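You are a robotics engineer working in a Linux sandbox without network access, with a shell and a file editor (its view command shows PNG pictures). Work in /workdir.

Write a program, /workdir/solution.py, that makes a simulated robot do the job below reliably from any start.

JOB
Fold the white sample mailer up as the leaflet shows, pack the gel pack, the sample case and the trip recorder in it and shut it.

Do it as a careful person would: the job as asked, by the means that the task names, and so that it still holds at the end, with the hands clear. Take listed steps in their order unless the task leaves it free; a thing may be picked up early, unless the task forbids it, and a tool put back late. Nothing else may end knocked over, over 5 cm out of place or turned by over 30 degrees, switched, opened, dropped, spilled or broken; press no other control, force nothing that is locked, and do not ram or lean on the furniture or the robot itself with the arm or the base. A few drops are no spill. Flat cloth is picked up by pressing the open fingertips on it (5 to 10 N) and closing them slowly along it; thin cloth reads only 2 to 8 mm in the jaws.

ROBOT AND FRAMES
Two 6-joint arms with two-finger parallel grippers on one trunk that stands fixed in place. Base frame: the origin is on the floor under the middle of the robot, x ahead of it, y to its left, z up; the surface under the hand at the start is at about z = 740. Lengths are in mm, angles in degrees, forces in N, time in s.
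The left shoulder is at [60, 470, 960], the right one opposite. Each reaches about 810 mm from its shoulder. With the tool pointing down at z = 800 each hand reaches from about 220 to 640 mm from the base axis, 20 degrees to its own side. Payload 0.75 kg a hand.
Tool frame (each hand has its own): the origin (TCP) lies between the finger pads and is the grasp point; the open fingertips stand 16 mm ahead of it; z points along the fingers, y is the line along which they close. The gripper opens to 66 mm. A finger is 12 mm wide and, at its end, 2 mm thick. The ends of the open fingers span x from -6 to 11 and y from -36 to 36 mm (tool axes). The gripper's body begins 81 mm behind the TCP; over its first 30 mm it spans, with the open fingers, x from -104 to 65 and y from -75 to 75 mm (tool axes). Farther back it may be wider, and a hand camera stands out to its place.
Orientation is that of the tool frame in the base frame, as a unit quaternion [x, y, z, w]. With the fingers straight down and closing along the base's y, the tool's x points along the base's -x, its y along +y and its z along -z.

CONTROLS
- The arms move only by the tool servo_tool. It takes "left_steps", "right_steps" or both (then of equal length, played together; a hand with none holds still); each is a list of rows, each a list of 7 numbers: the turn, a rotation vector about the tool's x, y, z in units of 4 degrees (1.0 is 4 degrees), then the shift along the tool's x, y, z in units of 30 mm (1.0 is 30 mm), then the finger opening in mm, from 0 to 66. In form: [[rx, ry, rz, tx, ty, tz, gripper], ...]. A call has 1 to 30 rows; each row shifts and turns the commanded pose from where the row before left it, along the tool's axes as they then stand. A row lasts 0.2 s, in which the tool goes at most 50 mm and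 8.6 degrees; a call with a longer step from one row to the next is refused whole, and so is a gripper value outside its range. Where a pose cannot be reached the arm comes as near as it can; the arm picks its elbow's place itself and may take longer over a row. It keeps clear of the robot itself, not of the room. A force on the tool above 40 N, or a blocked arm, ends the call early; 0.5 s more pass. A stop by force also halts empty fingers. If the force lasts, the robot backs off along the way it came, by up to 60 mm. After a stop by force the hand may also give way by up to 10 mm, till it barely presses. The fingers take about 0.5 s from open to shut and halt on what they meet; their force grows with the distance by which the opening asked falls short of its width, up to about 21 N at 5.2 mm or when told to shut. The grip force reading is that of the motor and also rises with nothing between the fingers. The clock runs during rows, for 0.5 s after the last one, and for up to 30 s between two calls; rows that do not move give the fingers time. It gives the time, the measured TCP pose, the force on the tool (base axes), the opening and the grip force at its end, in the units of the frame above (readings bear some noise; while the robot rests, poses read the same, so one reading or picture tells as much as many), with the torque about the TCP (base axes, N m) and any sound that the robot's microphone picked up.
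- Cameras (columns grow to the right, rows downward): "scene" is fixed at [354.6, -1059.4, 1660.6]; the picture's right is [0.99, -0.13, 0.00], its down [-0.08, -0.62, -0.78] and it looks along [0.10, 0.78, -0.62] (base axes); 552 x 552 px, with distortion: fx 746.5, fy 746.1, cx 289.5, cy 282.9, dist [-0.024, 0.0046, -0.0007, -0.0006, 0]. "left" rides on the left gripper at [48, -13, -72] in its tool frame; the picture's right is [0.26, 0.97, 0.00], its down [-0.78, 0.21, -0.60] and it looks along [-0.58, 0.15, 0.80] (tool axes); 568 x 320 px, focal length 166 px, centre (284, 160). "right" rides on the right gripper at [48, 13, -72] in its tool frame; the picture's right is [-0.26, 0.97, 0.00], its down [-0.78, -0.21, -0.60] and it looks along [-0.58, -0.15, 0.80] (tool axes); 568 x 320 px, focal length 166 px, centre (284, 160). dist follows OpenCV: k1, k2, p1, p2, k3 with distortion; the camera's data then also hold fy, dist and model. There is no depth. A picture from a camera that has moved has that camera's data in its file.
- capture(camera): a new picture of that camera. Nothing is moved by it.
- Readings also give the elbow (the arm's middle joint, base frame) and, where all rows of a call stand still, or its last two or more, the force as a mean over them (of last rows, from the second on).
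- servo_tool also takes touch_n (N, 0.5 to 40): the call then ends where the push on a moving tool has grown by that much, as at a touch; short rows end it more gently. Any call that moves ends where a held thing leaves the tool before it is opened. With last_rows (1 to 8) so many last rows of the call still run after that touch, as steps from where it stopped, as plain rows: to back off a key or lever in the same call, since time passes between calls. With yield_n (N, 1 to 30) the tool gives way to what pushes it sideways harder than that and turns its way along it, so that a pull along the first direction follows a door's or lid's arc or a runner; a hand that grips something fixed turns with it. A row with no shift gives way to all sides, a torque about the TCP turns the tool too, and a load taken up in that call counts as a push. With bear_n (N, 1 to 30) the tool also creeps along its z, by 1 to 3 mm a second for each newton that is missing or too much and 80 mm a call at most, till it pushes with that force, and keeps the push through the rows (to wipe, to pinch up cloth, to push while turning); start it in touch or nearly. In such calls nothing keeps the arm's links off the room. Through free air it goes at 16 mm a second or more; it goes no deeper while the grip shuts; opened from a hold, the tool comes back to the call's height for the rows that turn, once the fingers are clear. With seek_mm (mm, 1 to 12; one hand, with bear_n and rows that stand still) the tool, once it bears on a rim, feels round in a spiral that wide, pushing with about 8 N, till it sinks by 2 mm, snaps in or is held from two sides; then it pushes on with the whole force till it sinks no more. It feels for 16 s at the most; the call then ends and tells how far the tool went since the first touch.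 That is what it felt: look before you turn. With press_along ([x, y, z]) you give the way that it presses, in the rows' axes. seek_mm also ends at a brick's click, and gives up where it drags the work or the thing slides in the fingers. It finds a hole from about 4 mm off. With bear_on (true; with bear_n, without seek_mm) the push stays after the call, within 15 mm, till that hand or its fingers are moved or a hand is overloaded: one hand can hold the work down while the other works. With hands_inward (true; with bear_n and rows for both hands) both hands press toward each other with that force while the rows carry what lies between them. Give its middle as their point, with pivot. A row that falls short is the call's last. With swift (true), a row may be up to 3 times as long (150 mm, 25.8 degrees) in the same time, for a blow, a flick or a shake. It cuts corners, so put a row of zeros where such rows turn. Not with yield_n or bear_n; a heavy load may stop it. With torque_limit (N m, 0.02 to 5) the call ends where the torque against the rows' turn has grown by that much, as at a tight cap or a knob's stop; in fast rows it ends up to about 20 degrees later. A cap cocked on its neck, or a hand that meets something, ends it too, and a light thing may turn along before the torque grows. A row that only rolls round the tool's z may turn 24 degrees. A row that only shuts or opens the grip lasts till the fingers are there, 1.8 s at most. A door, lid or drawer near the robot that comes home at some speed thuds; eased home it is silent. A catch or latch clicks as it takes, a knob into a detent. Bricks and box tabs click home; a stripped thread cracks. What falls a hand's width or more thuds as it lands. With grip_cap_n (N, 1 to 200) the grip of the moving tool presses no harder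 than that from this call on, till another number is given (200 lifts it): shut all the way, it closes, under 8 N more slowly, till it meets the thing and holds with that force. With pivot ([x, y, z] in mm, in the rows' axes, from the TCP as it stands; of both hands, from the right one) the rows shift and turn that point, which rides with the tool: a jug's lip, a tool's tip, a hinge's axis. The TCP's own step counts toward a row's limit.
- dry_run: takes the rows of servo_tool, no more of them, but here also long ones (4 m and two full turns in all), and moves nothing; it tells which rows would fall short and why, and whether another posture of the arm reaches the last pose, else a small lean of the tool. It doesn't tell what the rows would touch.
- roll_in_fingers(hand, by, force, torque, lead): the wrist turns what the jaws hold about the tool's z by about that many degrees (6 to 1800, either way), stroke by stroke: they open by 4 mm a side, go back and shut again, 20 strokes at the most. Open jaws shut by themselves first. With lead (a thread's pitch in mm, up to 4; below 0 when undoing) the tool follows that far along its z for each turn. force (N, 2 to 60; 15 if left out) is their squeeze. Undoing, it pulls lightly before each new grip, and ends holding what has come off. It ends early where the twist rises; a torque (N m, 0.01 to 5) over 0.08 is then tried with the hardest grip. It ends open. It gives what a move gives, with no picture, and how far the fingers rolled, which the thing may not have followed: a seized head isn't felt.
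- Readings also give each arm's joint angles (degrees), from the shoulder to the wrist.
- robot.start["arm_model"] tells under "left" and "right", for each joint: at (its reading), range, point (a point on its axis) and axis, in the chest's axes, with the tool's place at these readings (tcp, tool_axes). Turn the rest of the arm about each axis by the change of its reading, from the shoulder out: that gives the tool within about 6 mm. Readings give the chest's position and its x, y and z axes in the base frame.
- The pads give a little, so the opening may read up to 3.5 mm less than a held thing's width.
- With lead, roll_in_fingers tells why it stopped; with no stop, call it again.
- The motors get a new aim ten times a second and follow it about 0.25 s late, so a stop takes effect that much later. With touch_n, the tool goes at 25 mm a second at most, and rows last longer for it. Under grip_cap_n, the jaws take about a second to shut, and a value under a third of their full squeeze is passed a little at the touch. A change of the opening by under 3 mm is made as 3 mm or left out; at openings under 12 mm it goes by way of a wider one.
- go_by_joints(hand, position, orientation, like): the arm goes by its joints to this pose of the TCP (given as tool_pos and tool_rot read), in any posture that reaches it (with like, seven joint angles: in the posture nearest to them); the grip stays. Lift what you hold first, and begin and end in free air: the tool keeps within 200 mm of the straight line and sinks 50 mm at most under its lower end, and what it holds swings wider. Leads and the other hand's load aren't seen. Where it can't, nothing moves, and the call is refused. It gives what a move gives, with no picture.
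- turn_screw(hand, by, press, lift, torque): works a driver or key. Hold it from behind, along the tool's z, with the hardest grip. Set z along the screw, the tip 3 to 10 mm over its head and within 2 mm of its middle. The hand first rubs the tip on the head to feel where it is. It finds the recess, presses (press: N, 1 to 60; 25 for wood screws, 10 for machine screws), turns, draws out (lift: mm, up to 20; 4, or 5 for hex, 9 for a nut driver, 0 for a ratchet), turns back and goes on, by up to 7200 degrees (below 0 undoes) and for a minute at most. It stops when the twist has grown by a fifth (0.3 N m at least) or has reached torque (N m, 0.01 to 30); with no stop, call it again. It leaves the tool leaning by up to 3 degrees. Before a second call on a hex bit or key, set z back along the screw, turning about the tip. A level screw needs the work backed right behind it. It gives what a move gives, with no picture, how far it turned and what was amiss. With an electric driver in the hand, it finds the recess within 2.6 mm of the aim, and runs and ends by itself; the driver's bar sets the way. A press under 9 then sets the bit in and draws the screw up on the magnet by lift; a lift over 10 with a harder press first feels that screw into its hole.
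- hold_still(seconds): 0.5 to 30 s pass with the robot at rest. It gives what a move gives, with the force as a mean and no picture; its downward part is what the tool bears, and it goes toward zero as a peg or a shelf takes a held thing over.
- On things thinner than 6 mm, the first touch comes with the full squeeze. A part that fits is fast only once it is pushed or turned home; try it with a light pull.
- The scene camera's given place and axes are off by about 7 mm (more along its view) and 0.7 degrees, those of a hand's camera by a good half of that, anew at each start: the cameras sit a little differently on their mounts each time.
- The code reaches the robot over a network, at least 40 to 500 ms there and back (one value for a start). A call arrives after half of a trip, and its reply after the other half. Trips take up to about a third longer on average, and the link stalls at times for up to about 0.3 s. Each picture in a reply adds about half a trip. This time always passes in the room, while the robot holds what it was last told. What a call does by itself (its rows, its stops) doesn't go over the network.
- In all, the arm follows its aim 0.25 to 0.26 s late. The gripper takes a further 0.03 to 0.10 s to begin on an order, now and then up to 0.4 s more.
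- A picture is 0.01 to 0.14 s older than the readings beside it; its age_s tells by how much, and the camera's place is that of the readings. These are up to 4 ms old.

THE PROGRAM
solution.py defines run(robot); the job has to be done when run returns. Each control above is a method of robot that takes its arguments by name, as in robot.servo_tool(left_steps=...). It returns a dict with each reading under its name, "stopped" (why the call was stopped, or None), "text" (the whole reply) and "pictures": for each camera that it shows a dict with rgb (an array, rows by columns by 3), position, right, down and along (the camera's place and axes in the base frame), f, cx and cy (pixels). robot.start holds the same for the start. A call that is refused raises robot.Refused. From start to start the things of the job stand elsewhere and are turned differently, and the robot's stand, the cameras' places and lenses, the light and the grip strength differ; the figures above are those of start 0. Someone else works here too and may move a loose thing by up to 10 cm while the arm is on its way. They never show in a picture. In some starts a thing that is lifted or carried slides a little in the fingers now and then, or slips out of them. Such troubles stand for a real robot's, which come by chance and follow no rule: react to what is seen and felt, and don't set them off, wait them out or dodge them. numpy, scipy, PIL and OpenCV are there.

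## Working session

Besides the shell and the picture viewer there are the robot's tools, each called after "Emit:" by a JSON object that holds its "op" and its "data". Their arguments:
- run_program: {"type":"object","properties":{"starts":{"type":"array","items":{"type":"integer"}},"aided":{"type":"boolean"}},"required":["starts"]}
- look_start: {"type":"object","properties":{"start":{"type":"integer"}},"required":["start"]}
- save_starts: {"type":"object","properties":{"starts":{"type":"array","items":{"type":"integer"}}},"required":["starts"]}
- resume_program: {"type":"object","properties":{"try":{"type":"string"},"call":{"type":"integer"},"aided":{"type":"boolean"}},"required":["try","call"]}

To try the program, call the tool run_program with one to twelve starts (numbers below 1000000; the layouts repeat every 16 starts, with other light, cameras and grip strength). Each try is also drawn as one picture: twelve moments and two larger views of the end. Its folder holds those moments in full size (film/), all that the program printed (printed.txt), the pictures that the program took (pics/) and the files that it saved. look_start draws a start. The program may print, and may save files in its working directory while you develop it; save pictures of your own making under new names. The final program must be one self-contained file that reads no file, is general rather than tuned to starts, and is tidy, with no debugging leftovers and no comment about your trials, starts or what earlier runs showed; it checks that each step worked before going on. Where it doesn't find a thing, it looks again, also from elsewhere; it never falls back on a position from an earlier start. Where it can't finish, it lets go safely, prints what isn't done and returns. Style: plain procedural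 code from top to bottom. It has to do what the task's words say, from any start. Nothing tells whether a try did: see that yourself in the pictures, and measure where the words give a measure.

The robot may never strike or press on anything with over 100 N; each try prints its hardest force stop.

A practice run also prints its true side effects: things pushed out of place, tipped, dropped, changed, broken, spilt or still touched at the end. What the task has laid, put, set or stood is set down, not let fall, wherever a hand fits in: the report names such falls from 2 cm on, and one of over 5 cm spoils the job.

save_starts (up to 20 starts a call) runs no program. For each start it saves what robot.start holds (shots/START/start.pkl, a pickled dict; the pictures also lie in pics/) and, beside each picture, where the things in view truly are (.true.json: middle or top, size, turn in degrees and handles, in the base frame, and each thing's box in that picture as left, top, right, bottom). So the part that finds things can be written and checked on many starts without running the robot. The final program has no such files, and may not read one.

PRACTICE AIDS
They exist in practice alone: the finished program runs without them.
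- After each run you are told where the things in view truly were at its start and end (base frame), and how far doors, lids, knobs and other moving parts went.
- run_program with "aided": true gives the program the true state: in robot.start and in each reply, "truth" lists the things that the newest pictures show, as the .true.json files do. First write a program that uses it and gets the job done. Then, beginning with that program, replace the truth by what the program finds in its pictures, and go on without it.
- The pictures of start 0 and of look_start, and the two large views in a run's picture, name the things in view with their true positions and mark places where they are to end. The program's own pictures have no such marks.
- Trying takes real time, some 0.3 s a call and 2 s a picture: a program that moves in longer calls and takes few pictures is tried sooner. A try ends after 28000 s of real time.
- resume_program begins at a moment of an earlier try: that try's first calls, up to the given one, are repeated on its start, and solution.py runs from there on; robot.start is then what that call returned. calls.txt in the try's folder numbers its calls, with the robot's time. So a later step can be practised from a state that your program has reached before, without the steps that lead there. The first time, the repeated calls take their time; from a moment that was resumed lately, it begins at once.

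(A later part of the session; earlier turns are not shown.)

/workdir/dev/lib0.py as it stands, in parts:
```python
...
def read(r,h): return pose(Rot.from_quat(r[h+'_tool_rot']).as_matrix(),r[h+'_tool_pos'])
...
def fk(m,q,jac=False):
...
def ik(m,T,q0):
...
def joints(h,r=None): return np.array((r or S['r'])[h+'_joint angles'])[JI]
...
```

View /workdir/v/a.png

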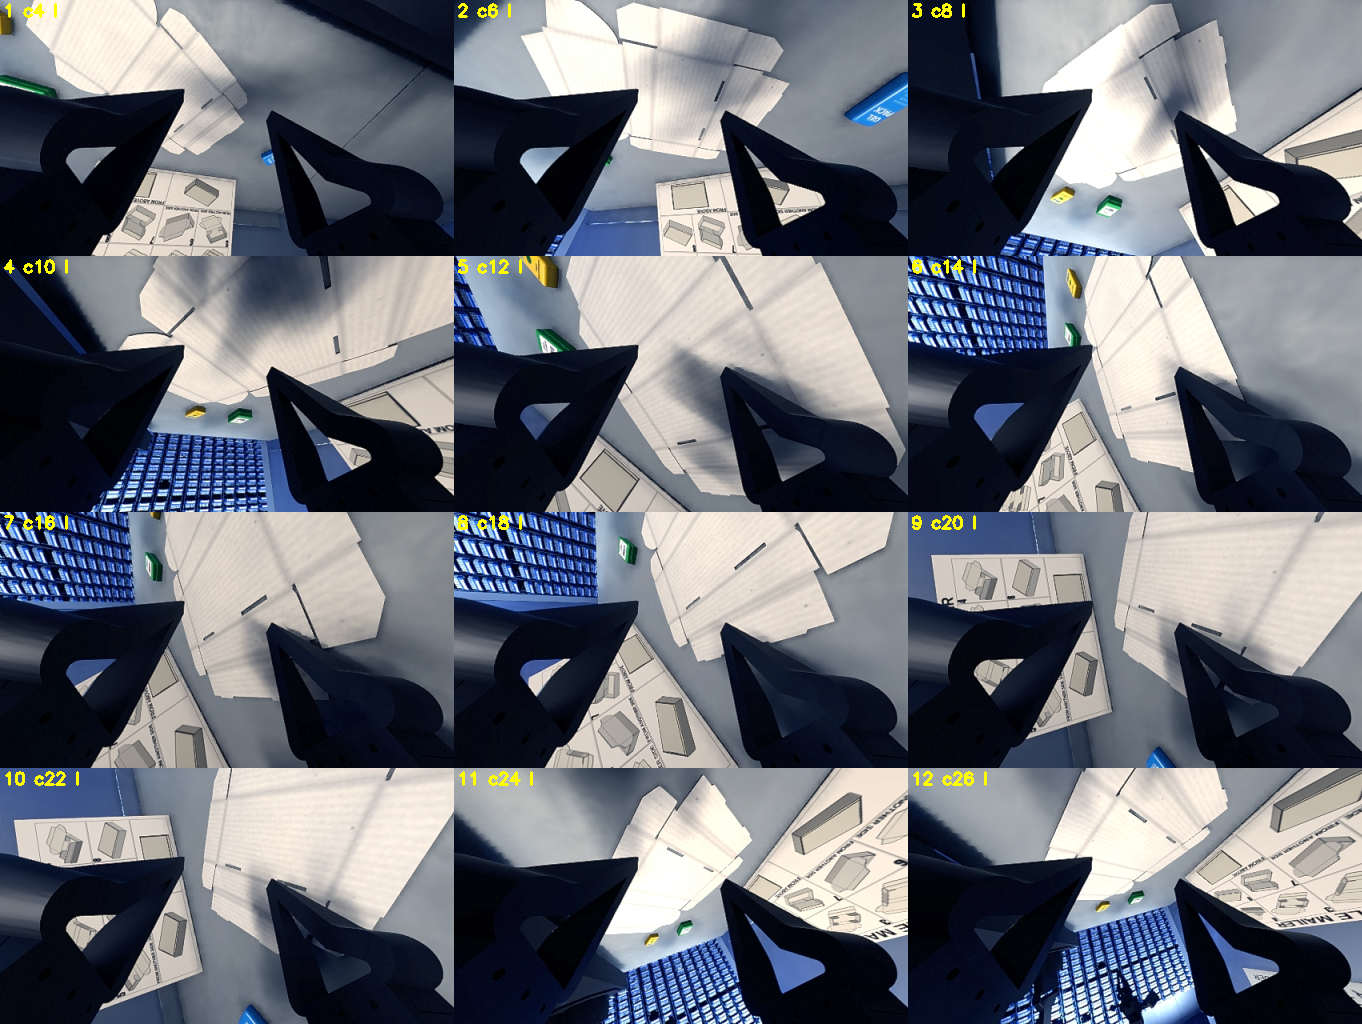

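```bash
cd /workdir; cat > dev/vis0.py <<'E'
import numpy as np, cv2
from scipy.spatial.transform import Rotation as Rot
def mirror(pts): return [(-x,y) for x,y in pts][::-1]
def sym(pts): return list(pts)+mirror(pts)
# name: parent, hinge point, hinge axis, outline (counter-clockwise seen from inside), 
def build():
    P={}
    P['floor']=(None,(0,0),(1,0),sym([(91.5,-56.6),(91.5,56.6)]))
    P['front']=('floor',(0,-56.6),(-1,0),sym([(92,-99.6),(92,-56.6)]))
    P['top']=('front',(0,-99.6),(-1,0),sym([(88,-106.6),(88,-99.6)]))
    P['inner']=('top',(0,-106.6),(-1,0),sym([(33,-146),(35,-149),(65,-149),(67,-146),(86,-146),(88,-106.6)]))
    P['back']=('floor',(0,56.6),(1,0),sym([(92,56.6),(92,99.7)]))
    P['lid']=('back',(0,99.7),(1,0),sym([(87,99.7),(87,202.7)]))
    P['flap']=('lid',(0,202.7),(1,0),sym([(81,202.7),(71,237)]))
    for s,n in((1,'R'),(-1,'L')):
        f=(lambda p:p) if s>0 else mirror
        P['side'+n]=('floor',(91.5*s,0),(0,-s),f([(91.5,-53.3),(134.6,-53.3),(134.6,53.3),(91.5,53.3)]))
        P['fear'+n]=('side'+n,(0,-53.3),(-1,0),f([(94.5,-53.3),(94.5,-107.5),(123,-107.5),(132,-88),(132.5,-53.3)]))
        P['bear'+n]=('side'+n,(0,53.3),(1,0),f([(94.5,53.3),(132.5,53.3),(131.5,84),(122,102),(94.5,102)]))
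        P['wing'+n]=('lid',(87*s,0),(0,-s),f([(87,105),(95,107),(108,120),(118,142),(118,181),(87,196)]))
    return P
PAN=build()
SLOTS=[[(32,-52),(32,-47.5),(68,-47.5),(68,-52)],[(-68,-52),(-68,-47.5),(-32,-47.5),(-32,-52)]]
def frames(ang):
    F={}
    for n,(par,hp,ax,_) in PAN.items():
        if par is None: F[n]=np.eye(4); continue
        R=Rot.from_rotvec(np.array([*ax,0.])*np.radians(ang.get(n,0))).as_matrix(); p=np.array([*hp,1.5])
        T=np.eye(4); T[:3,:3]=R; T[:3,3]=p-R@p; F[n]=F[par]@T
    return F
def inpoly(pts,poly):
    poly=np.array(poly,float); x=pts[:,0,None]; y=pts[:,1,None]; a=poly; b=np.roll(poly,-1,0)
    c=((a[:,1]>y)!=(b[:,1]>y))&(x<(b[:,0]-a[:,0])*(y-a[:,1])/(b[:,1]-a[:,1]+1e-12)+a[:,0])
    return c.sum(1)%2==1
def samples(step=4):
    out=[]
    for n,(par,hp,ax,poly) in PAN.items():
        for loop in [poly]+(SLOTS if n=='floor' else []):
            for k,(a,b) in enumerate(zip(loop,loop[1:]+loop[:1])):
                a=np.array(a,float);b=np.array(b,float);L=np.linalg.norm(b-a)
                if L<4: continue
                t=(b-a)/L; nrm=np.array([t[1],-t[0]]); m=max(1,int(L/step))
                for s in (np.arange(m)+.5)/m*L:
                    p=a+t*s; o=(p+nrm*1.0)[None]
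                    if loop is poly and any(inpoly(o,q[3])[0] for q in PAN.values()): continue
                    narrow=loop is not poly or any(inpoly((p+nrm*d)[None],q[3])[0] for q in PAN.values() for d in(3,5))
                    out.append((n,p,t,nrm,narrow,k if loop is poly else -1))
    return out
SM=samples()
def campose(p):
    T=np.eye(4); T[:3,:3]=Rot.from_matrix(np.column_stack([p['right'],p['down'],p['along']])).as_matrix(); T[:3,3]=p['position']; return T
def project(p,Pc):
    z=np.maximum(Pc[...,2],1e-3); x=Pc[...,0]/z; y=Pc[...,1]/z
    if 'dist' in p:
        k1,k2,p1,p2,k3=p['dist']; r2=np.minimum(x*x+y*y,2); k=1+k1*r2+k2*r2*r2+k3*r2**3
        x,y=x*k+2*p1*x*y+p2*(r2+2*x*x), y*k+p1*(r2+2*y*y)+2*p2*x*y
    return np.stack([p['f']*x+p['cx'],p.get('fy',p['f'])*y+p['cy']],-1)
def apply(T,P): return P@T[:3,:3].T+T[:3,3]
def twist(x,c=np.zeros(3)):
    T=np.eye(4); T[:3,:3]=Rot.from_rotvec(np.radians(x[3:6])).as_matrix(); T[:3,3]=x[:3]+c-T[:3,:3]@c; return T
def darkmask(g):
    m=(g<0.22*np.percentile(g,85)).astype(np.uint8)
    m=cv2.morphologyEx(m,cv2.MORPH_OPEN,np.ones((5,5),np.uint8))
    return cv2.dilate(m,np.ones((7,7),np.uint8))
def sample(g,uv): return cv2.remap(g,uv[...,0].astype(np.float32),uv[...,1].astype(np.float32),cv2.INTER_LINEAR,borderMode=cv2.BORDER_REPLICATE)
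PT=np.array([[*s[1],3] for s in SM]); TG=np.array([[*s[2],0] for s in SM]); NR=np.array([[*s[3],0] for s in SM]); NARROW=np.array([s[4] for s in SM])
def fitflat(p,CB,coarse=True,verbose=False):
    """CB: mailer->camera"""
    g=p['rgb'].astype(np.float32).mean(2); dm=darkmask(g); lg=np.log(cv2.GaussianBlur(g,(0,0),0.7)+20)
    H,W=g.shape
    for L in ([25,18,12,8] if coarse else [])+[5,3,2,2]:
        Pc=apply(CB,PT); uv=project(p,Pc); t=project(p,apply(CB,PT+TG*0.5))-uv; t/=np.linalg.norm(t,axis=1)[:,None]+1e-9
        n=np.stack([t[:,1],-t[:,0]],1); n*=np.sign(((project(p,apply(CB,PT+NR*0.5))-uv)*n).sum(1))[:,None]
        ok=(Pc[:,2]>20)&(uv[:,0]>3)&(uv[:,0]<W-4)&(uv[:,1]>3)&(uv[:,1]<H-4)&(~NARROW|(L<=5))
        s=np.arange(-L-1,L+1.01,0.5); Q=uv[:,None]+s[None,:,None]*n[:,None]
        pr=sum(sample(lg,Q+d*t[:,None]) for d in(-1,0,1))/3; bad=sample(dm.astype(np.float32),Q)>0.3
        lin=np.exp(pr)
        sc=(lin[:,:-4]-lin[:,4:])/lin.max(1)[:,None]; sc[bad[:,2:-2]]=0; s=s[2:-2]
        k=np.argmax(np.minimum(sc,0.25)*np.exp(-0.5*(s/(L*0.8))**2)+0.1*sc,1); i=np.arange(len(k))
        for _ in range(3):
            k=np.clip(k,1,len(s)-2); k=k+(sc[i,k+1]>sc[i,k]).astype(int)-((sc[i,k-1]>sc[i,k])&(sc[i,k+1]<=sc[i,k]))
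        k=np.clip(k,1,len(s)-2); a,b,c=sc[i,k-1],sc[i,k],sc[i,k+1]
        d=s[k]+0.25*np.clip((a-c)/np.minimum(a-2*b+c,-1e-6),-1,1)
        ok&=(b>0.05)&~bad[i,k+2]&(a>0)&(c>0)
        tgt=uv+d[:,None]*n
        cen=Pc[ok].mean(0)
        for it in range(4):
            def res(T): return ((project(p,apply(T,PT[ok]))-tgt[ok])*n[ok]).sum(1)
            r=res(CB); J=np.stack([(res(twist(np.eye(6)[j]*0.01,cen)@CB)-r)/0.01 for j in range(6)],1)
            w=1/(1+(r/(L*0.2))**2)**2
            Hs=J.T@(J*w[:,None])+np.eye(6)*0.02*L
            CB=twist(-np.linalg.solve(Hs,J.T@(w*r)),cen)@CB
    r=res(CB)
    return CB,dict(ok=ok,r=r,tgt=tgt,n=n,J=J,w=w)
def draw(p,CB,ang={},sc=2):
    im=cv2.resize(p['rgb'][:,:,::-1],None,fx=sc,fy=sc,interpolation=cv2.INTER_CUBIC); F=frames(ang)
    for n,q in PAN.items():
        poly=np.array([[*x,3] for x in q[3]],float); e=np.concatenate([np.linspace(a,b,12) for a,b in zip(poly,np.roll(poly,-1,0))])
        Pc=apply(CB@F[n],e); uv=(project(p,Pc)+.5)*sc-.5
        for u,z in zip(uv,Pc[:,2]):
            if z>10 and abs(u).max()<3000: cv2.circle(im,(int(u[0]*4),int(u[1]*4)),3,(0,0,255),-1,cv2.LINE_AA,2)
    return im
def trueB(truth):
    T={t['name'][20:]:t for t in truth if t['name'].startswith('white')}
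    m=T['']; a=np.radians(m['yaw']); B=np.eye(4); B[:3,:3]=Rot.from_rotvec([0,0,a]).as_matrix(); B[:3,3]=[*m['centre'][:2],740]
    piv={'back wall':(0,56.6),'front wall':(0,-56.6),'left side':(-91.5,0),'right side':(91.5,0)}
    if abs(T.get('lid',{'now':9})['now'])+abs(T.get('back wall',{'now':9})['now'])<3: piv['lid flap']=(0,202.7); piv['lid']=(0,99.7);piv['left lid wing']=(-87,151.4);piv['right lid wing']=(87,151.4)
    A=[(0,0)]+[piv[k] for k in piv if k in T]; Bq=[m['centre'][:2]]+[T[k]['pivot'][:2] for k in piv if k in T]
    if len(A)>2:
        A=np.array(A,float);Bq=np.array(Bq,float); a0=A-A.mean(0); b0=Bq-Bq.mean(0)
        num=(a0[:,0]*b0[:,1]-a0[:,1]*b0[:,0]).sum()+8000*np.sin(a); den=(a0*b0).sum()+8000*np.cos(a); a=np.arctan2(num,den)
        B[:3,:3]=Rot.from_rotvec([0,0,a]).as_matrix(); B[:2,3]=Bq.mean(0)-B[:2,:2]@A.mean(0)
    return B
E
cat > dev/cal.py <<'E'
exec(open('dev/lib0.py').read()); exec(open('dev/vis0.py').read())
import glob
OUT=[]
for d in sorted(glob.glob('runs/010*')):
    L=pickle.load(open(d+'/log.pkl','rb')); B=trueB(L[0]['truth']); ims=[]
    for i,l in enumerate(L):
        p=l['pic']; C=campose(p)
        CB,inf=fitflat(p,np.linalg.inv(C)@B); CB,inf=fitflat(p,CB)
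        Ct=B@np.linalg.inv(CB)
        if l['cam']=='scene': print(d,'scene',Ct[:3,3]-C[:3,3],np.degrees(Rot.from_matrix(Ct[:3,:3]@C[:3,:3].T).as_rotvec()),inf['ok'].sum(),np.median(abs(inf['r']))); continue
        T=read(l['r'],l['cam']); M=np.linalg.inv(T)@C; Tt=Ct@np.linalg.inv(M)
        E=np.linalg.inv(T)@Tt
        print(l['cam'][0],i,'tool-frame',E[:3,3],np.degrees(Rot.from_matrix(E[:3,:3]).as_rotvec()),'base',Tt[:3,3]-T[:3,3],np.degrees(Rot.from_matrix(Tt[:3,:3]@T[:3,:3].T).as_rotvec()),inf['ok'].sum(),'%.2f'%np.median(abs(inf['r'])))
        OUT.append(dict(run=d,h=l['cam'],q=joints(l['cam'],l['r']),T=T,C=C,Ct=Ct,inf=inf,CB=CB,p=p,r=l['r'],B=B))
        ims.append(draw(p,CB,sc=1))
cv2.imwrite('v/a.png',np.vstack([np.hstack(ims[i:i+2]) for i in (0,4,6)]))
pickle.dump(OUT,open('dev/cal.pkl','wb'))
E
python3 dev/cal.py
```

```text
runs/010_start1 scene [-120.   -16.6   13.7] [ 2.  -4.6  5.3] 240 0.49471608615648943
l 1 tool-frame [ 4.3 -2.3 -2.1] [ 1.3 -0.8 -2.3] base [-4.2 -2.3  2.1] [-1.3 -0.8  2.3] 273 0.20
l 2 tool-frame [ 0.1 -3.7 -2.7] [ 0.5 -1.3 -2.3] base [-2.7 -2.4  2.7] [-1.5 -0.4  2.3] 293 0.24
l 3 tool-frame [-2.5 -2.3 -4.5] [-0.2 -1.1 -2.3] base [-1.8 -2.9  4.5] [-1.1 -0.4  2.3] 254 0.28
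l 4 tool-frame [-12.8 -20.2  -1.3] [-3.2 -0.1 -3.4] base [-20.6 -11.9   3.4] [-0.7 -1.6  4.3] 158 0.23
l 5 tool-frame [ 1.9 -1.5 -1.6] [ 0.5 -1.2 -2.4] base [-1.9 -0.5  2.2] [-0.5  0.1  2.7] 200 0.15
l 6 tool-frame [ 2.7  3.6 -0.5] [-0.6 -1.1 -2.3] base [-2.7  2.7 -2.4] [0.6 1.1 2.3] 277 0.20
l 7 tool-frame [ 5.2  3.8 -1.8] [-0.8 -1.3 -2.2] base [-5.2  3.8 -1.8] [0.8 0.9 2.4] 206 0.18
l 8 tool-frame [ 4.2  1.5 -2.7] [-0.8 -1.6 -2.3] base [-4.2  3.1  0.6] [0.9 0.8 2.7] 213 0.27
l 9 tool-frame [ 5.3  9.2 -2.5] [-0.4 -0.7 -1.8] base [-9.7  2.1 -4.7] [-0.2  1.1  1.7] 206 0.17
l 10 tool-frame [ 4.6 -2.1 -2.4] [ 0.3 -1.5 -2.3] base [-4.4 -0.7  3.5] [-0.1 -0.7  2.7] 184 0.18
l 11 tool-frame [-2.2  4.2 -2.7] [-1.3  0.1 -2.3] base [-0.4 -4.7  2.9] [-1.3 -0.5  2.2] 337 0.30
l 12 tool-frame [-2.3 -4.9 -4.3] [-1.2  0.8 -2.9] base [-2.4  5.6  3.3] [1.8 1.5 2.2] 190 0.37
runs/010_start12 scene [ 8.7 -9.8  7. ] [0.4 0.9 0.1] 242 0.2483437498528263
l 1 tool-frame [  0.3 -10.5  -6.1] [-0.3 -4.4  4. ] base [ -0.3 -10.5   6.1] [ 0.2 -4.4 -4. ] 276 0.28
l 2 tool-frame [ -3.  -11.4  -7.3] [-1.7 -3.2  5.4] base [-5.9 -9.6  8. ] [-0.1 -4.2 -5. ] 304 0.21
l 3 tool-frame [-7.4 -4.5 -5.6] [-4.  -0.5  4.8] base [-3.2 -8.1  5.6] [ 0.2 -4.1 -4.8] 336 0.29
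l 4 tool-frame [  2.1 -24.4   7. ] [-4.1 -6.2  0.8] base [-23.1  -1.5 -10.7] [-6.1 -4.3 -0. ] 127 1.01
l 5 tool-frame [ 9.4 -6.9 -0.5] [-0.8 -1.8  6.6] base [-9.4 -5.7  3.8] [ 0.8 -4.9 -4.8] 214 0.23
l 6 tool-frame [16.1  3.5  2. ] [-2.7  1.8  5.9] base [-16.1   0.7  -3.9] [ 2.7 -3.4 -5.1] 317 0.23
l 7 tool-frame [17.2  3.1  3.3] [-3.1  1.8  5.7] base [-17.2  -0.6  -4.5] [ 3.1 -3.3 -5.1] 285 0.23
l 8 tool-frame [13.9  4.8  4. ] [-3.2  0.9  5.7] base [-13.9  -0.   -6.1] [ 3.2 -3.8 -4.3] 247 0.19
l 9 tool-frame [20.9  7.9 -7.2] [-1.7  1.8  6.2] base [-22.2  -7.4   1.2] [ 3.2 -1.5 -5.7] 259 0.19
l 10 tool-frame [16.2  6.  -6.1] [-1.5  0.4  6.4] base [-17.7  -4.1   1.7] [ 3.6 -2.5 -4.9] 255 0.18
l 11 tool-frame [51.7 -5.3 14.3] [ -3.7 -12.3   8.4] base [ 14.7  45.5 -24.9] [ -8.7  -3.9 -12. ] 222 0.89
l 12 tool-frame [-12.6  -7.7  -4.2] [-1.5 -1.7  6.9] base [-12.   -8.2   5. ] [ 0.7 -4.6 -5.5] 294 0.23
runs/010_start2 scene [-26.4 -29.5 -19.5] [ 2.  -2.5 -0.3] 108 0.13340353500432872
l 1 tool-frame [-6.5 13.2  0.2] [-1.5  2.9 -2.1] base [ 6.5 13.2 -0.2] [1.5 2.9 2.1] 310 0.18
l 2 tool-frame [ 1.  16.  -0.1] [ 0.2  3.1 -2.9] base [ 9.5 12.9 -0.5] [1.5 2.9 2.7] 363 0.27
l 3 tool-frame [ 9.6  6.8 -0.3] [ 2.2  1.1 -2.4] base [ 5.  10.6  0.3] [0.7 2.4 2.4] 271 0.24
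l 4 tool-frame [11.3 10.  -1.3] [ 2.   1.6 -3.6] base [10.1 11.2 -1.8] [1.1 3.3 2.7] 235 0.27
l 5 tool-frame [-8.6  7.2 -5.5] [-0.7  2.4 -3.5] base [8.6 9.  1.1] [0.7 3.9 1.8] 222 0.18
l 6 tool-frame [-14.4  -6.   -5.8] [ 3.   0.2 -3.2] base [14.5  0.6  8.2] [-3.   2.6  1.9] 304 0.17
l 7 tool-frame [-14.2  -7.3  -5.7] [ 2.8  0.  -3.1] base [14.2 -0.2  9.3] [-2.9  2.4  2. ] 259 0.30
l 8 tool-frame [-8.8 -5.3 -6. ] [ 2.4  0.7 -2.8] base [8.9 1.2 7.9] [-2.4  2.6  1.2] 262 0.20
l 9 tool-frame [-17.4 -15.8   2. ] [ 2.9 -0.1 -4. ] base [21.8  3.1  8.6] [-3.9  0.5  3. ] 201 0.15
l 10 tool-frame [-13.8 -12.7   1.7] [ 2.9  0.6 -3.6] base [17.5  1.8  6.7] [-4.   0.6  2.4] 204 0.14
l 11 tool-frame [18.5  6.2  5.7] [ 1.3  2.4 -3.8] base [13.  14.3 -5.9] [0.9 2.1 4.1] 337 0.23
l 12 tool-frame [13.7  0.4  4. ] [ 1.2  1.9 -3.7] base [ 6.1  9.3 -8.9] [0.6 2.9 3.2] 298 0.24
r 13 tool-frame [-15.9  -6.6   8.6] [ 2.7  0.7 -3. ] base [15.8 -6.6 -8.7] [-2.7  0.6  3. ] 259 0.28
r 14 tool-frame [-11.6  -8.7  11.1] [ 1.5  2.1 -3.5] base [15.7  2.1 -9.1] [-2.9  0.2  3.2] 283 0.28
r 15 tool-frame [-8.  -8.9  9.8] [-0.7  2.6 -3.8] base [10.2  6.3 -9.8] [-2.4  1.2  3.8] 290 0.27
r 16 tool-frame [-5.1 -2.8 10.6] [-1.8  1.6 -3.9] base [ 4.1  8.7 -7.2] [-2.2  0.2  4.1] 242 0.17
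r 17 tool-frame [-9.4 -3.8 10.9] [ 1.1  2.4 -3.5] base [  9.5   2.1 -11.3] [-1.1  0.3  4.2] 203 0.19
r 18 tool-frame [-9.7  3.6 11.8] [-1.2  2.3 -3.7] base [ 9.7 11.3 -4.8] [ 1.2 -1.4  4.1] 340 0.29
r 19 tool-frame [-9.5  5.1 11.4] [-0.9  2.4 -3.3] base [ 9.5 12.  -3.3] [ 0.8 -1.   3.9] 250 0.29
r 20 tool-frame [-10.1   2.4  12. ] [ 0.1  3.1 -3.2] base [10.1 10.7 -5.8] [-0.1 -0.5  4.4] 258 0.21
r 21 tool-frame [-7.7 10.7 15.5] [-1.7  0.6 -3.9] base [18.7  7.5 -3.2] [-0.5 -3.1  2.9] 188 0.24
r 22 tool-frame [-10.7  -4.    9.2] [ 2.2  1.6 -3.6] base [  9.5  -0.5 -11.2] [-1.8  0.3  4.2] 181 0.15
r 23 tool-frame [-5.1 -1.2 11.3] [-2.6 -0.4 -3.6] base [ -3.2   3.9 -11.4] [-2.2  1.5  3.5] 334 0.25
r 24 tool-frame [-11.4  -6.4   7.9] [-3.4 -1.3 -2.6] base [-0.9 12.9  8.2] [ 1.5 -0.5  4.2] 183 0.15
```

```bash
cd /workdir; cat > dev/cal2.py <<'E'
exec(open('dev/lib0.py').read()); exec(open('dev/vis0.py').read())
from scipy.optimize import least_squares
np.set_printoptions(precision=2)
O=pickle.load(open('dev/cal.pkl','rb')); AM=pickle.load(open('shots/0/start.pkl','rb'))['arm_model']
for run,h in sorted({(o['run'],o['h']) for o in O}):
    os_=[o for o in O if o['run']==run and o['h']==h and np.median(abs(o['inf']['r']))<0.5 and o['inf']['ok'].sum()>170]
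    m=AM[h]
    for o in os_:
        o['qm'],e=ik(m,o['T'],o['q']); T,J=fk(m,o['qm'],True); o['F0']=T
        # gravity torque proxies
        zc=J[2]*180/np.pi/1000; o['g']=zc
        o['M']=np.linalg.inv(o['T'])@o['C']
    print(run,h,len(os_),'fk-read',np.abs([ (fk(m,o['q'])[:3,3]-o['T'][:3,3]) for o in os_]).max(0))
    def pred(o,x):
        q=o['qm']+x[:6]+np.r_[0,x[12:14],0,x[14],0]*o['g']
        return twist(x[15:21],np.array(m['point'][1])+[0,0,960])@fk(m,q)@o['M']@twist(x[6:12])
    def resid(x,pri):
        R=[]
        for o in os_:
            inf=o['inf']; CB=np.linalg.inv(pred(o,x))@o['B']; ok=inf['ok']
            r=((project(o['p'],apply(CB,PT[ok]))-inf['tgt'][ok])*inf['n'][ok]).sum(1)
            R.append(r*np.sqrt(inf['w'])/0.4/4)
        return np.r_[np.concatenate(R),x/pri]
    for name,pri in (('offs+cam',[3]*6+[4]*3+[.5]*3+[1e-3]*9),('+sag',[3]*6+[4]*3+[.5]*3+[3]*3+[1e-3]*6),('+base',[3]*6+[4]*3+[.5]*3+[3]*3+[5,5,5,1,1,1])):
        pri=np.array(pri,float)
        s=least_squares(resid,np.zeros(21),args=(pri,)); x=s.x
        E=[np.linalg.inv(pred(o,x)@np.linalg.inv(o['M']))@o['Ct']@np.linalg.inv(o['M']) for o in os_]
        print('  ',name,'cost %.0f'%s.cost,'q',x[:6],'cam',x[6:12],x[12:15],x[15:] if name=='+base' else '','| rms',np.sqrt(np.mean([e[:3,3]**2 for e in E],0)),np.sqrt(np.mean([np.degrees(Rot.from_matrix(e[:3,:3]).as_rotvec())**2 for e in E],0)))
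E
python3 dev/cal2.py
```

```text
runs/010_start1 left 11 fk-read [0.56 0.51 0.65]
   offs+cam cost 105 q [ 0.41 -0.09  0.13  0.15 -1.08  2.4 ] cam [ 3.49 -0.53 -2.5  -0.48 -0.31 -0.23] [-0.  0.  0.]  | rms [2.21 3.15 1.9 ] [0.45 0.31 0.28]
   +sag cost 95 q [ 0.39 -0.61  0.44  0.2  -1.16  2.36] cam [ 2.94 -0.55 -2.7  -0.48 -0.21 -0.18] [-1.07  0.84  1.02]  | rms [2.07 2.81 1.86] [0.39 0.33 0.26]
   +base cost 59 q [-0.08  0.    0.07  0.08 -1.13  2.07] cam [ 2.4  -0.49 -1.41 -0.35 -0.05 -0.13] [-0.71  1.17  0.14] [-5.07 -0.33  2.41 -0.14  0.14  0.01] | rms [1.77 2.26 1.9 ] [0.3  0.26 0.25]
runs/010_start12 left 10 fk-read [0.5  0.54 0.55]
   offs+cam cost 175 q [ 2.27  0.46 -0.4  -4.18 -1.89 -0.96] cam [-0.07  2.79 -8.27 -0.32 -0.35 -0.13] [-0.  0.  0.]  | rms [1.07 1.31 1.04] [0.3  0.27 0.35]
   +sag cost 149 q [ 2.24  0.24 -0.24 -4.15 -1.93 -0.96] cam [-0.93  3.11 -8.78 -0.41 -0.29 -0.1 ] [-0.67  0.44  1.68]  | rms [0.95 1.19 1.17] [0.28 0.3  0.34]
   +base cost 54 q [ 1.38 -0.91 -0.4  -4.34 -1.88 -1.35] cam [-1.33  3.16 -5.91 -0.14 -0.12 -0.01] [-0.3  -0.39  0.67] [-6.27 -1.81 -2.54  0.28  0.84 -0.15] | rms [0.5  0.69 0.73] [0.14 0.14 0.15]
runs/010_start2 left 12 fk-read [0.66 0.6  0.67]
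   offs+cam cost 1160 q [-1.67 -0.07 -0.26  1.7   3.    0.53] cam [-1.04  1.59  3.14 -0.11  0.28 -0.19] [ 0. -0. -0.]  | rms [2.05 2.43 1.73] [0.3  0.5  0.37]
   +sag cost 724 q [-1.58  0.88 -1.65  1.47  3.07  0.77] cam [ 1.    0.21  4.41 -0.24 -0.04 -0.2 ] [ 2.14 -4.22 -3.03]  | rms [1.94 2.09 1.39] [0.25 0.67 0.42]
   +base cost 616 q [-0.47 -0.24 -0.69  1.82  2.94  1.39] cam [ 0.98  1.16  2.37 -0.25 -0.13 -0.35] [ 1.65 -3.95 -0.01] [11.05  1.85 -1.34  0.58 -0.16  0.05] | rms [1.4  2.   1.02] [0.24 0.4  0.32]
runs/010_start2 right 12 fk-read [0.27 0.39 0.48]
   offs+cam cost 199 q [-0.07  0.38 -0.74 -1.33  2.09 -2.44] cam [-0.37  4.21 16.31  0.37  0.02 -0.12] [ 0. -0. -0.]  | rms [2.32 3.53 1.25] [0.64 0.52 0.37]
   +sag cost 191 q [-0.06  1.23 -1.26 -1.32  2.11 -2.46] cam [-0.54  4.38 15.5   0.29  0.02 -0.08] [ 1.51 -1.45  0.86]  | rms [2.12 3.39 1.2 ] [0.62 0.46 0.36]
   +base cost 44 q [ 0.36 -0.49  0.22 -1.2   2.25 -2.45] cam [-0.53  4.51 11.61 -0.11  0.07 -0.03] [ 0.15 -0.27  0.97] [10.64  3.98 -1.18 -0.41  0.37  0.04] | rms [0.88 1.36 0.79] [0.26 0.2  0.2 ]
```

```bash
cd /workdir; ls -la . dev runs; cat dev/lib0.py
```

```text
.:
total 44
drwxr-xr-x  8 agent agent 4096 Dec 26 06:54 .
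drwxr-xr-x 22 root  root  4096 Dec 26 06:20 ..
drwxr-xr-x  2 agent agent 4096 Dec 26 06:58 dev
drwxr-xr-x  2 agent agent 4096 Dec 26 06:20 pics
drwxr-xr-x 14 agent agent 4096 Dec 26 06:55 runs
drwxr-xr-x 18 agent agent 4096 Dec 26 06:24 shots
-rw-r--r--  1 agent agent 8023 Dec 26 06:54 solution.py
drwxr-xr-x  3 agent agent 4096 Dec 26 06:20 start0
drwxr-xr-x  2 agent agent 4096 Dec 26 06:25 v

dev:
total 27228
drwxr-xr-x 2 agent agent     4096 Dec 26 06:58 .
drwxr-xr-x 8 agent agent     4096 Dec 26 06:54 ..
-rw-r--r-- 1 agent agent     1000 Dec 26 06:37 an.py
-rw-r--r-- 1 agent agent 27817252 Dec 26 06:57 cal.pkl
-rw-r--r-- 1 agent agent     1148 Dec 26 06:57 cal.py
-rw-r--r-- 1 agent agent     1824 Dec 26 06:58 cal2.py
-rw-r--r-- 1 agent agent     1109 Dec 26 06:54 e.py
-rw-r--r-- 1 agent agent     1278 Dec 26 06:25 geom.py
-rw-r--r-- 1 agent agent     6914 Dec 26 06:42 lib0.py
-rw-r--r-- 1 agent agent     1086 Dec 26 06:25 montage.py
-rw-r--r-- 1 agent agent     1023 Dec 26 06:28 rect.py
-rw-r--r-- 1 agent agent      754 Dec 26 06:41 rect2.py
-rw-r--r-- 1 agent agent     1228 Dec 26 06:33 sheet.py
-rw-r--r-- 1 agent agent     7128 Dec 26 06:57 vis0.py

runs:
total 56
drwxr-xr-x 14 agent agent 4096 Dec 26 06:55 .
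drwxr-xr-x  8 agent agent 4096 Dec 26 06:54 ..
drwxr-xr-x  3 agent agent 4096 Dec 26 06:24 002_start1
drwxr-xr-x  4 agent agent 4096 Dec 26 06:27 003_start1
drwxr-xr-x  4 agent agent 4096 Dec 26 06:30 004_start3
drwxr-xr-x  4 agent agent 4096 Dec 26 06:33 005_start1
drwxr-xr-x  4 agent agent 4096 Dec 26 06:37 006_start1
drwxr-xr-x  4 agent agent 4096 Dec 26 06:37 006_start2
drwxr-xr-x  4 agent agent 4096 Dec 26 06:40 007_start1
drwxr-xr-x  4 agent agent 4096 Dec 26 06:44 008_start1
drwxr-xr-x  4 agent agent 4096 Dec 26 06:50 009_start1
drwxr-xr-x  4 agent agent 4096 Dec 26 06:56 010_start1
drwxr-xr-x  4 agent agent 4096 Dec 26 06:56 010_start12
drwxr-xr-x  4 agent agent 4096 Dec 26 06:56 010_start2
import numpy as np, pickle, cv2, json
from scipy.spatial.transform import Rotation as Rot
np.set_printoptions(precision=1,suppress=True,linewidth=200)
def pose(R,p):
    T=np.eye(4); T[:3,:3]=R; T[:3,3]=p; return T
def unit(v):
    v=np.array(v,float); return v/np.linalg.norm(v)
def frame(z,y):
    z=unit(z); y=np.array(y,float); y=unit(y-z*(y@z)); return np.column_stack([np.cross(y,z),y,z])
def rot(axis,deg): return Rot.from_rotvec(unit(axis)*np.radians(deg)).as_matrix()
S={}
def read(r,h): return pose(Rot.from_quat(r[h+'_tool_rot']).as_matrix(),r[h+'_tool_pos'])
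def init(robot):
    S['robot']=robot; S['r']=robot.start; S['n']=0; S['log']=[]
    for h in ('left','right'):
        S[h]=read(robot.start,h); S[h+'g']=float(np.clip(robot.start[h+'_finger_gap'],0,66))
        if S[h+'g']<3: S[h+'g']=0
def between(A,B,t):
    w=Rot.from_matrix(A[:3,:3].T@B[:3,:3]).as_rotvec()
    return pose(A[:3,:3]@Rot.from_rotvec(w*t).as_matrix(),A[:3,3]+(B[:3,3]-A[:3,3])*t)
def gapof(A,B):
    return np.linalg.norm(A[:3,3]-B[:3,3]),np.degrees(Rot.from_matrix(A[:3,:3].T@B[:3,:3]).magnitude())
def row(A,B,g):
    D=np.linalg.inv(A)@B
    return [float(x) for x in list(np.degrees(Rot.from_matrix(D[:3,:3]).as_rotvec())/4)+list(D[:3,3]/30)+[g]]
def play(paths,grips=None,**kw):
    grips=grips or {}
    n=len(next(iter(paths.values())))
    for h in grips: S[h+'g']=grips[h]
    for i in range(0,n,30):
        a={}
        for h,P in paths.items():
            rows=[]
            for T in P[i:i+30]:
                rows.append(row(S[h],T,S[h+'g'])); S[h]=T
            a[h+'_steps']=rows
        r=S['robot'].servo_tool(**a,**kw); S['r']=r; S['n']+=1
        if r['stopped']:
            print('STOP',r['stopped'])
            for h in paths: S[h]=read(r,h)
            break
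    return r
def move(goals,grips=None,step=25,turn=6,**kw):
    n=1
    for h,T in goals.items():
        d,a=gapof(S[h],T); n=max(n,int(np.ceil(d/step)),int(np.ceil(a/turn)))
    return play({h:[between(S[h],T,(i+1)/n) for i in range(n)] for h,T in goals.items()},grips,**kw)
def grip(h,g): return play({h:[S[h]]*3},{h:g})
def shifted(T,d): return pose(T[:3,:3],T[:3,3]+np.array(d,float))
def snap(c,tag=''):
    r=S['robot'].capture(camera=c); S['n']+=1
    S['log'].append(dict(cam=c,tag=tag,pic=r['pictures'][c],truth=r.get('truth'),r={k:v for k,v in S['r'].items() if k not in('pictures','truth')},n=S['n']))
    pickle.dump(S['log'],open('log.pkl','wb'))
    return r
def angles(r=None):
    r=r or S['r']
    return {t['name'][20:]:t['now'] for t in r.get('truth',[]) if 'now' in t and abs(t['now'])>0.5}
def box(r=None):
    r=r or S['r']
    for t in r.get('truth',[]):
        if t['name']=='white sample mailer': return t['centre'],t['yaw'],t['tilt']
def show(h,tag=''):
    r=S['r']; print(S['n'],tag,h,'cmd',S[h][:3,3],'at',np.array(r[h+'_tool_pos']),'F',np.array(r[h+'_wrist_force']),box(),angles())
def quat(R): return [float(x) for x in Rot.from_matrix(R).as_quat()]
def jump(h,T,like=None):
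    kw={} if like is None else {'like':[float(x) for x in like]}
    r=S['robot'].go_by_joints(hand=h,position=[float(x) for x in T[:3,3]],orientation=quat(T[:3,:3]),**kw); S['r']=r; S[h]=T.copy(); S['n']+=1
    return r
def boxframe(r=None):
    c,yaw,_=box(r)
    return pose(rot([0,0,1],yaw),[c[0],c[1],740])
def tipat(R,p,off):
    return pose(R,np.array(p,float)-R@np.array(off,float))
def sd(a): return np.sin(np.radians(a))
def cd(a): return np.cos(np.radians(a))
JI=[0,1,3,4,5,6]
def model(h):
    m=S['robot'].start['arm_model'][h] if 'arm_model' in S['robot'].start else None
    if m is None: m=pickle.load(open('/workdir/shots/0/start.pkl','rb'))['arm_model'][h]
    return m
def fk(m,q,jac=False):
    R=np.eye(3); t=np.array([0,0,960.]); ax=[]; pt=[]
    for j,k in enumerate(JI):
        a=unit(m['axis'][k]); p=np.array(m['point'][k])
        ax.append(R@a); pt.append(R@p+t)
        Q=Rot.from_rotvec(a*np.radians(q[j]-m['at'][k])).as_matrix()
        t=t+R@(p-Q@p); R=R@Q
    T=pose(R@Rot.from_matrix(np.array(m['tool_axes']).T).as_matrix(),R@np.array(m['tcp'])+t)
    if not jac: return T
    J=np.array([np.r_[np.cross(a,T[:3,3]-p),a] for a,p in zip(ax,pt)]).T*np.pi/180
    return T,J
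def ik(m,T,q0):
    q=np.array(q0,float)
    for i in range(40):
        C,J=fk(m,q,True)
        e=np.r_[T[:3,3]-C[:3,3],Rot.from_matrix(T[:3,:3]@C[:3,:3].T).as_rotvec()]
        W=np.array([1,1,1,200,200,200.])
        if np.linalg.norm(e*W)<0.02: break
        A=J*W[:,None]; d=np.linalg.solve(A.T@A+1e-3*np.eye(6),A.T@(e*W))
        q+=d*min(1,20/np.abs(d).max())
    return q,np.linalg.norm(e*W)
def joints(h,r=None): return np.array((r or S['r'])[h+'_joint angles'])[JI]
BAND=np.array([0.14,0.68,0.43,0.2,0.22,0.1]); KP=np.array([0.75,2.2,3.5,0.17,0.65,0.18]); BIAS=np.array([0,-0.15,0,0,0,0])
def ff(h,Ts,Fs=None):
    m=model(h); q,_=ik(m,read(S['r'],h),joints(h)); out=[]
    sg=S.setdefault(h+'sg',np.zeros(6))
    for i,T in enumerate(Ts):
        q1,e=ik(m,T,q)
        if e>0.5: print('IK err',h,e,T[:3,3])
        d=q1-(q if i or h+'qd' not in S else S[h+'qd'])
        sg=np.clip(sg+d/0.08,-1,1)
        q=q1; qc=q+BAND*sg+BIAS
        C,J=fk(m,q,True)
        if Fs is not None: qc=qc+(J[:3].T@np.array(Fs[i],float))*180/np.pi/1000/KP
        out.append(T@np.linalg.inv(C)@fk(m,qc))
    S[h+'sg']=sg; S[h+'qd']=q; S[h+'d']=Ts[-1]
    return out
def go(goals,grips=None,F=None,step=20,turn=5,**kw):
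    n=1; F=F or {}
    A={h:S.get(h+'d',S[h]) for h in goals}
    for h,T in goals.items():
        d,a=gapof(A[h],T); n=max(n,int(np.ceil(d/step)),int(np.ceil(a/turn)))
    return play({h:ff(h,[between(A[h],T,(i+1)/n) for i in range(n)],[F[h]]*n if h in F else None) for h,T in goals.items()},grips,**kw)
def tip(h,B,off):
    return (np.linalg.inv(B)@read(S['r'],h)@np.r_[off,1])[:3]
def sh(h,B,off,tag=''):
    r=S['r']; print(S['n'],tag,h[0],'want',(np.linalg.inv(B)@S[h+'d']@np.r_[off,1])[:3],'at',tip(h,B,off),'F',B[:3,:3].T@np.array(r[h+'_wrist_force']),box(),angles())
def touch(h,B,R,xy,off,z0=14):
    go({h:B@tipat(R,[xy[0],xy[1],z0],off)})
    go({h:B@tipat(R,[xy[0],xy[1],-10],off)},step=4)
    z=tip(h,B,off)[2]; sh(h,B,off,'touch')
    return z
def touch(h,B,R,xy,off,z0=12):
    go({h:B@tipat(R,[xy[0],xy[1],z0],off)})
    z=z0
    while z>-15:
        z-=2.5
        go({h:B@tipat(R,[xy[0],xy[1],z],off)})
        if tip(h,B,off)[2]-z>2.5: break
    z=tip(h,B,off)[2]
    return z
def logtau(h):
    r=S['r']; m=model(h)
    qm,_=ik(m,read(r,h),joints(h)); qc,_=ik(m,S[h],qm)
    T,J=fk(m,qm,True); J=J*180/np.pi
    S.setdefault('tau',[]).append((h,qc-qm,J[:3].T@np.array(r[h+'_wrist_force'])/1000+J[3:].T@np.array(r[h+'_torque'])))
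    pickle.dump(S['tau'],open('tau.pkl','wb'))
def sh(h,B,off,tag=''):
    r=S['r']; logtau(h)
    print(S['n'],tag,h[0],'w',(np.linalg.inv(B)@S[h+'d']@np.r_[off,1])[:3],'at',tip(h,B,off),'F',B[:3,:3].T@np.array(r[h+'_wrist_force']),box()[0][:2],angles())
```

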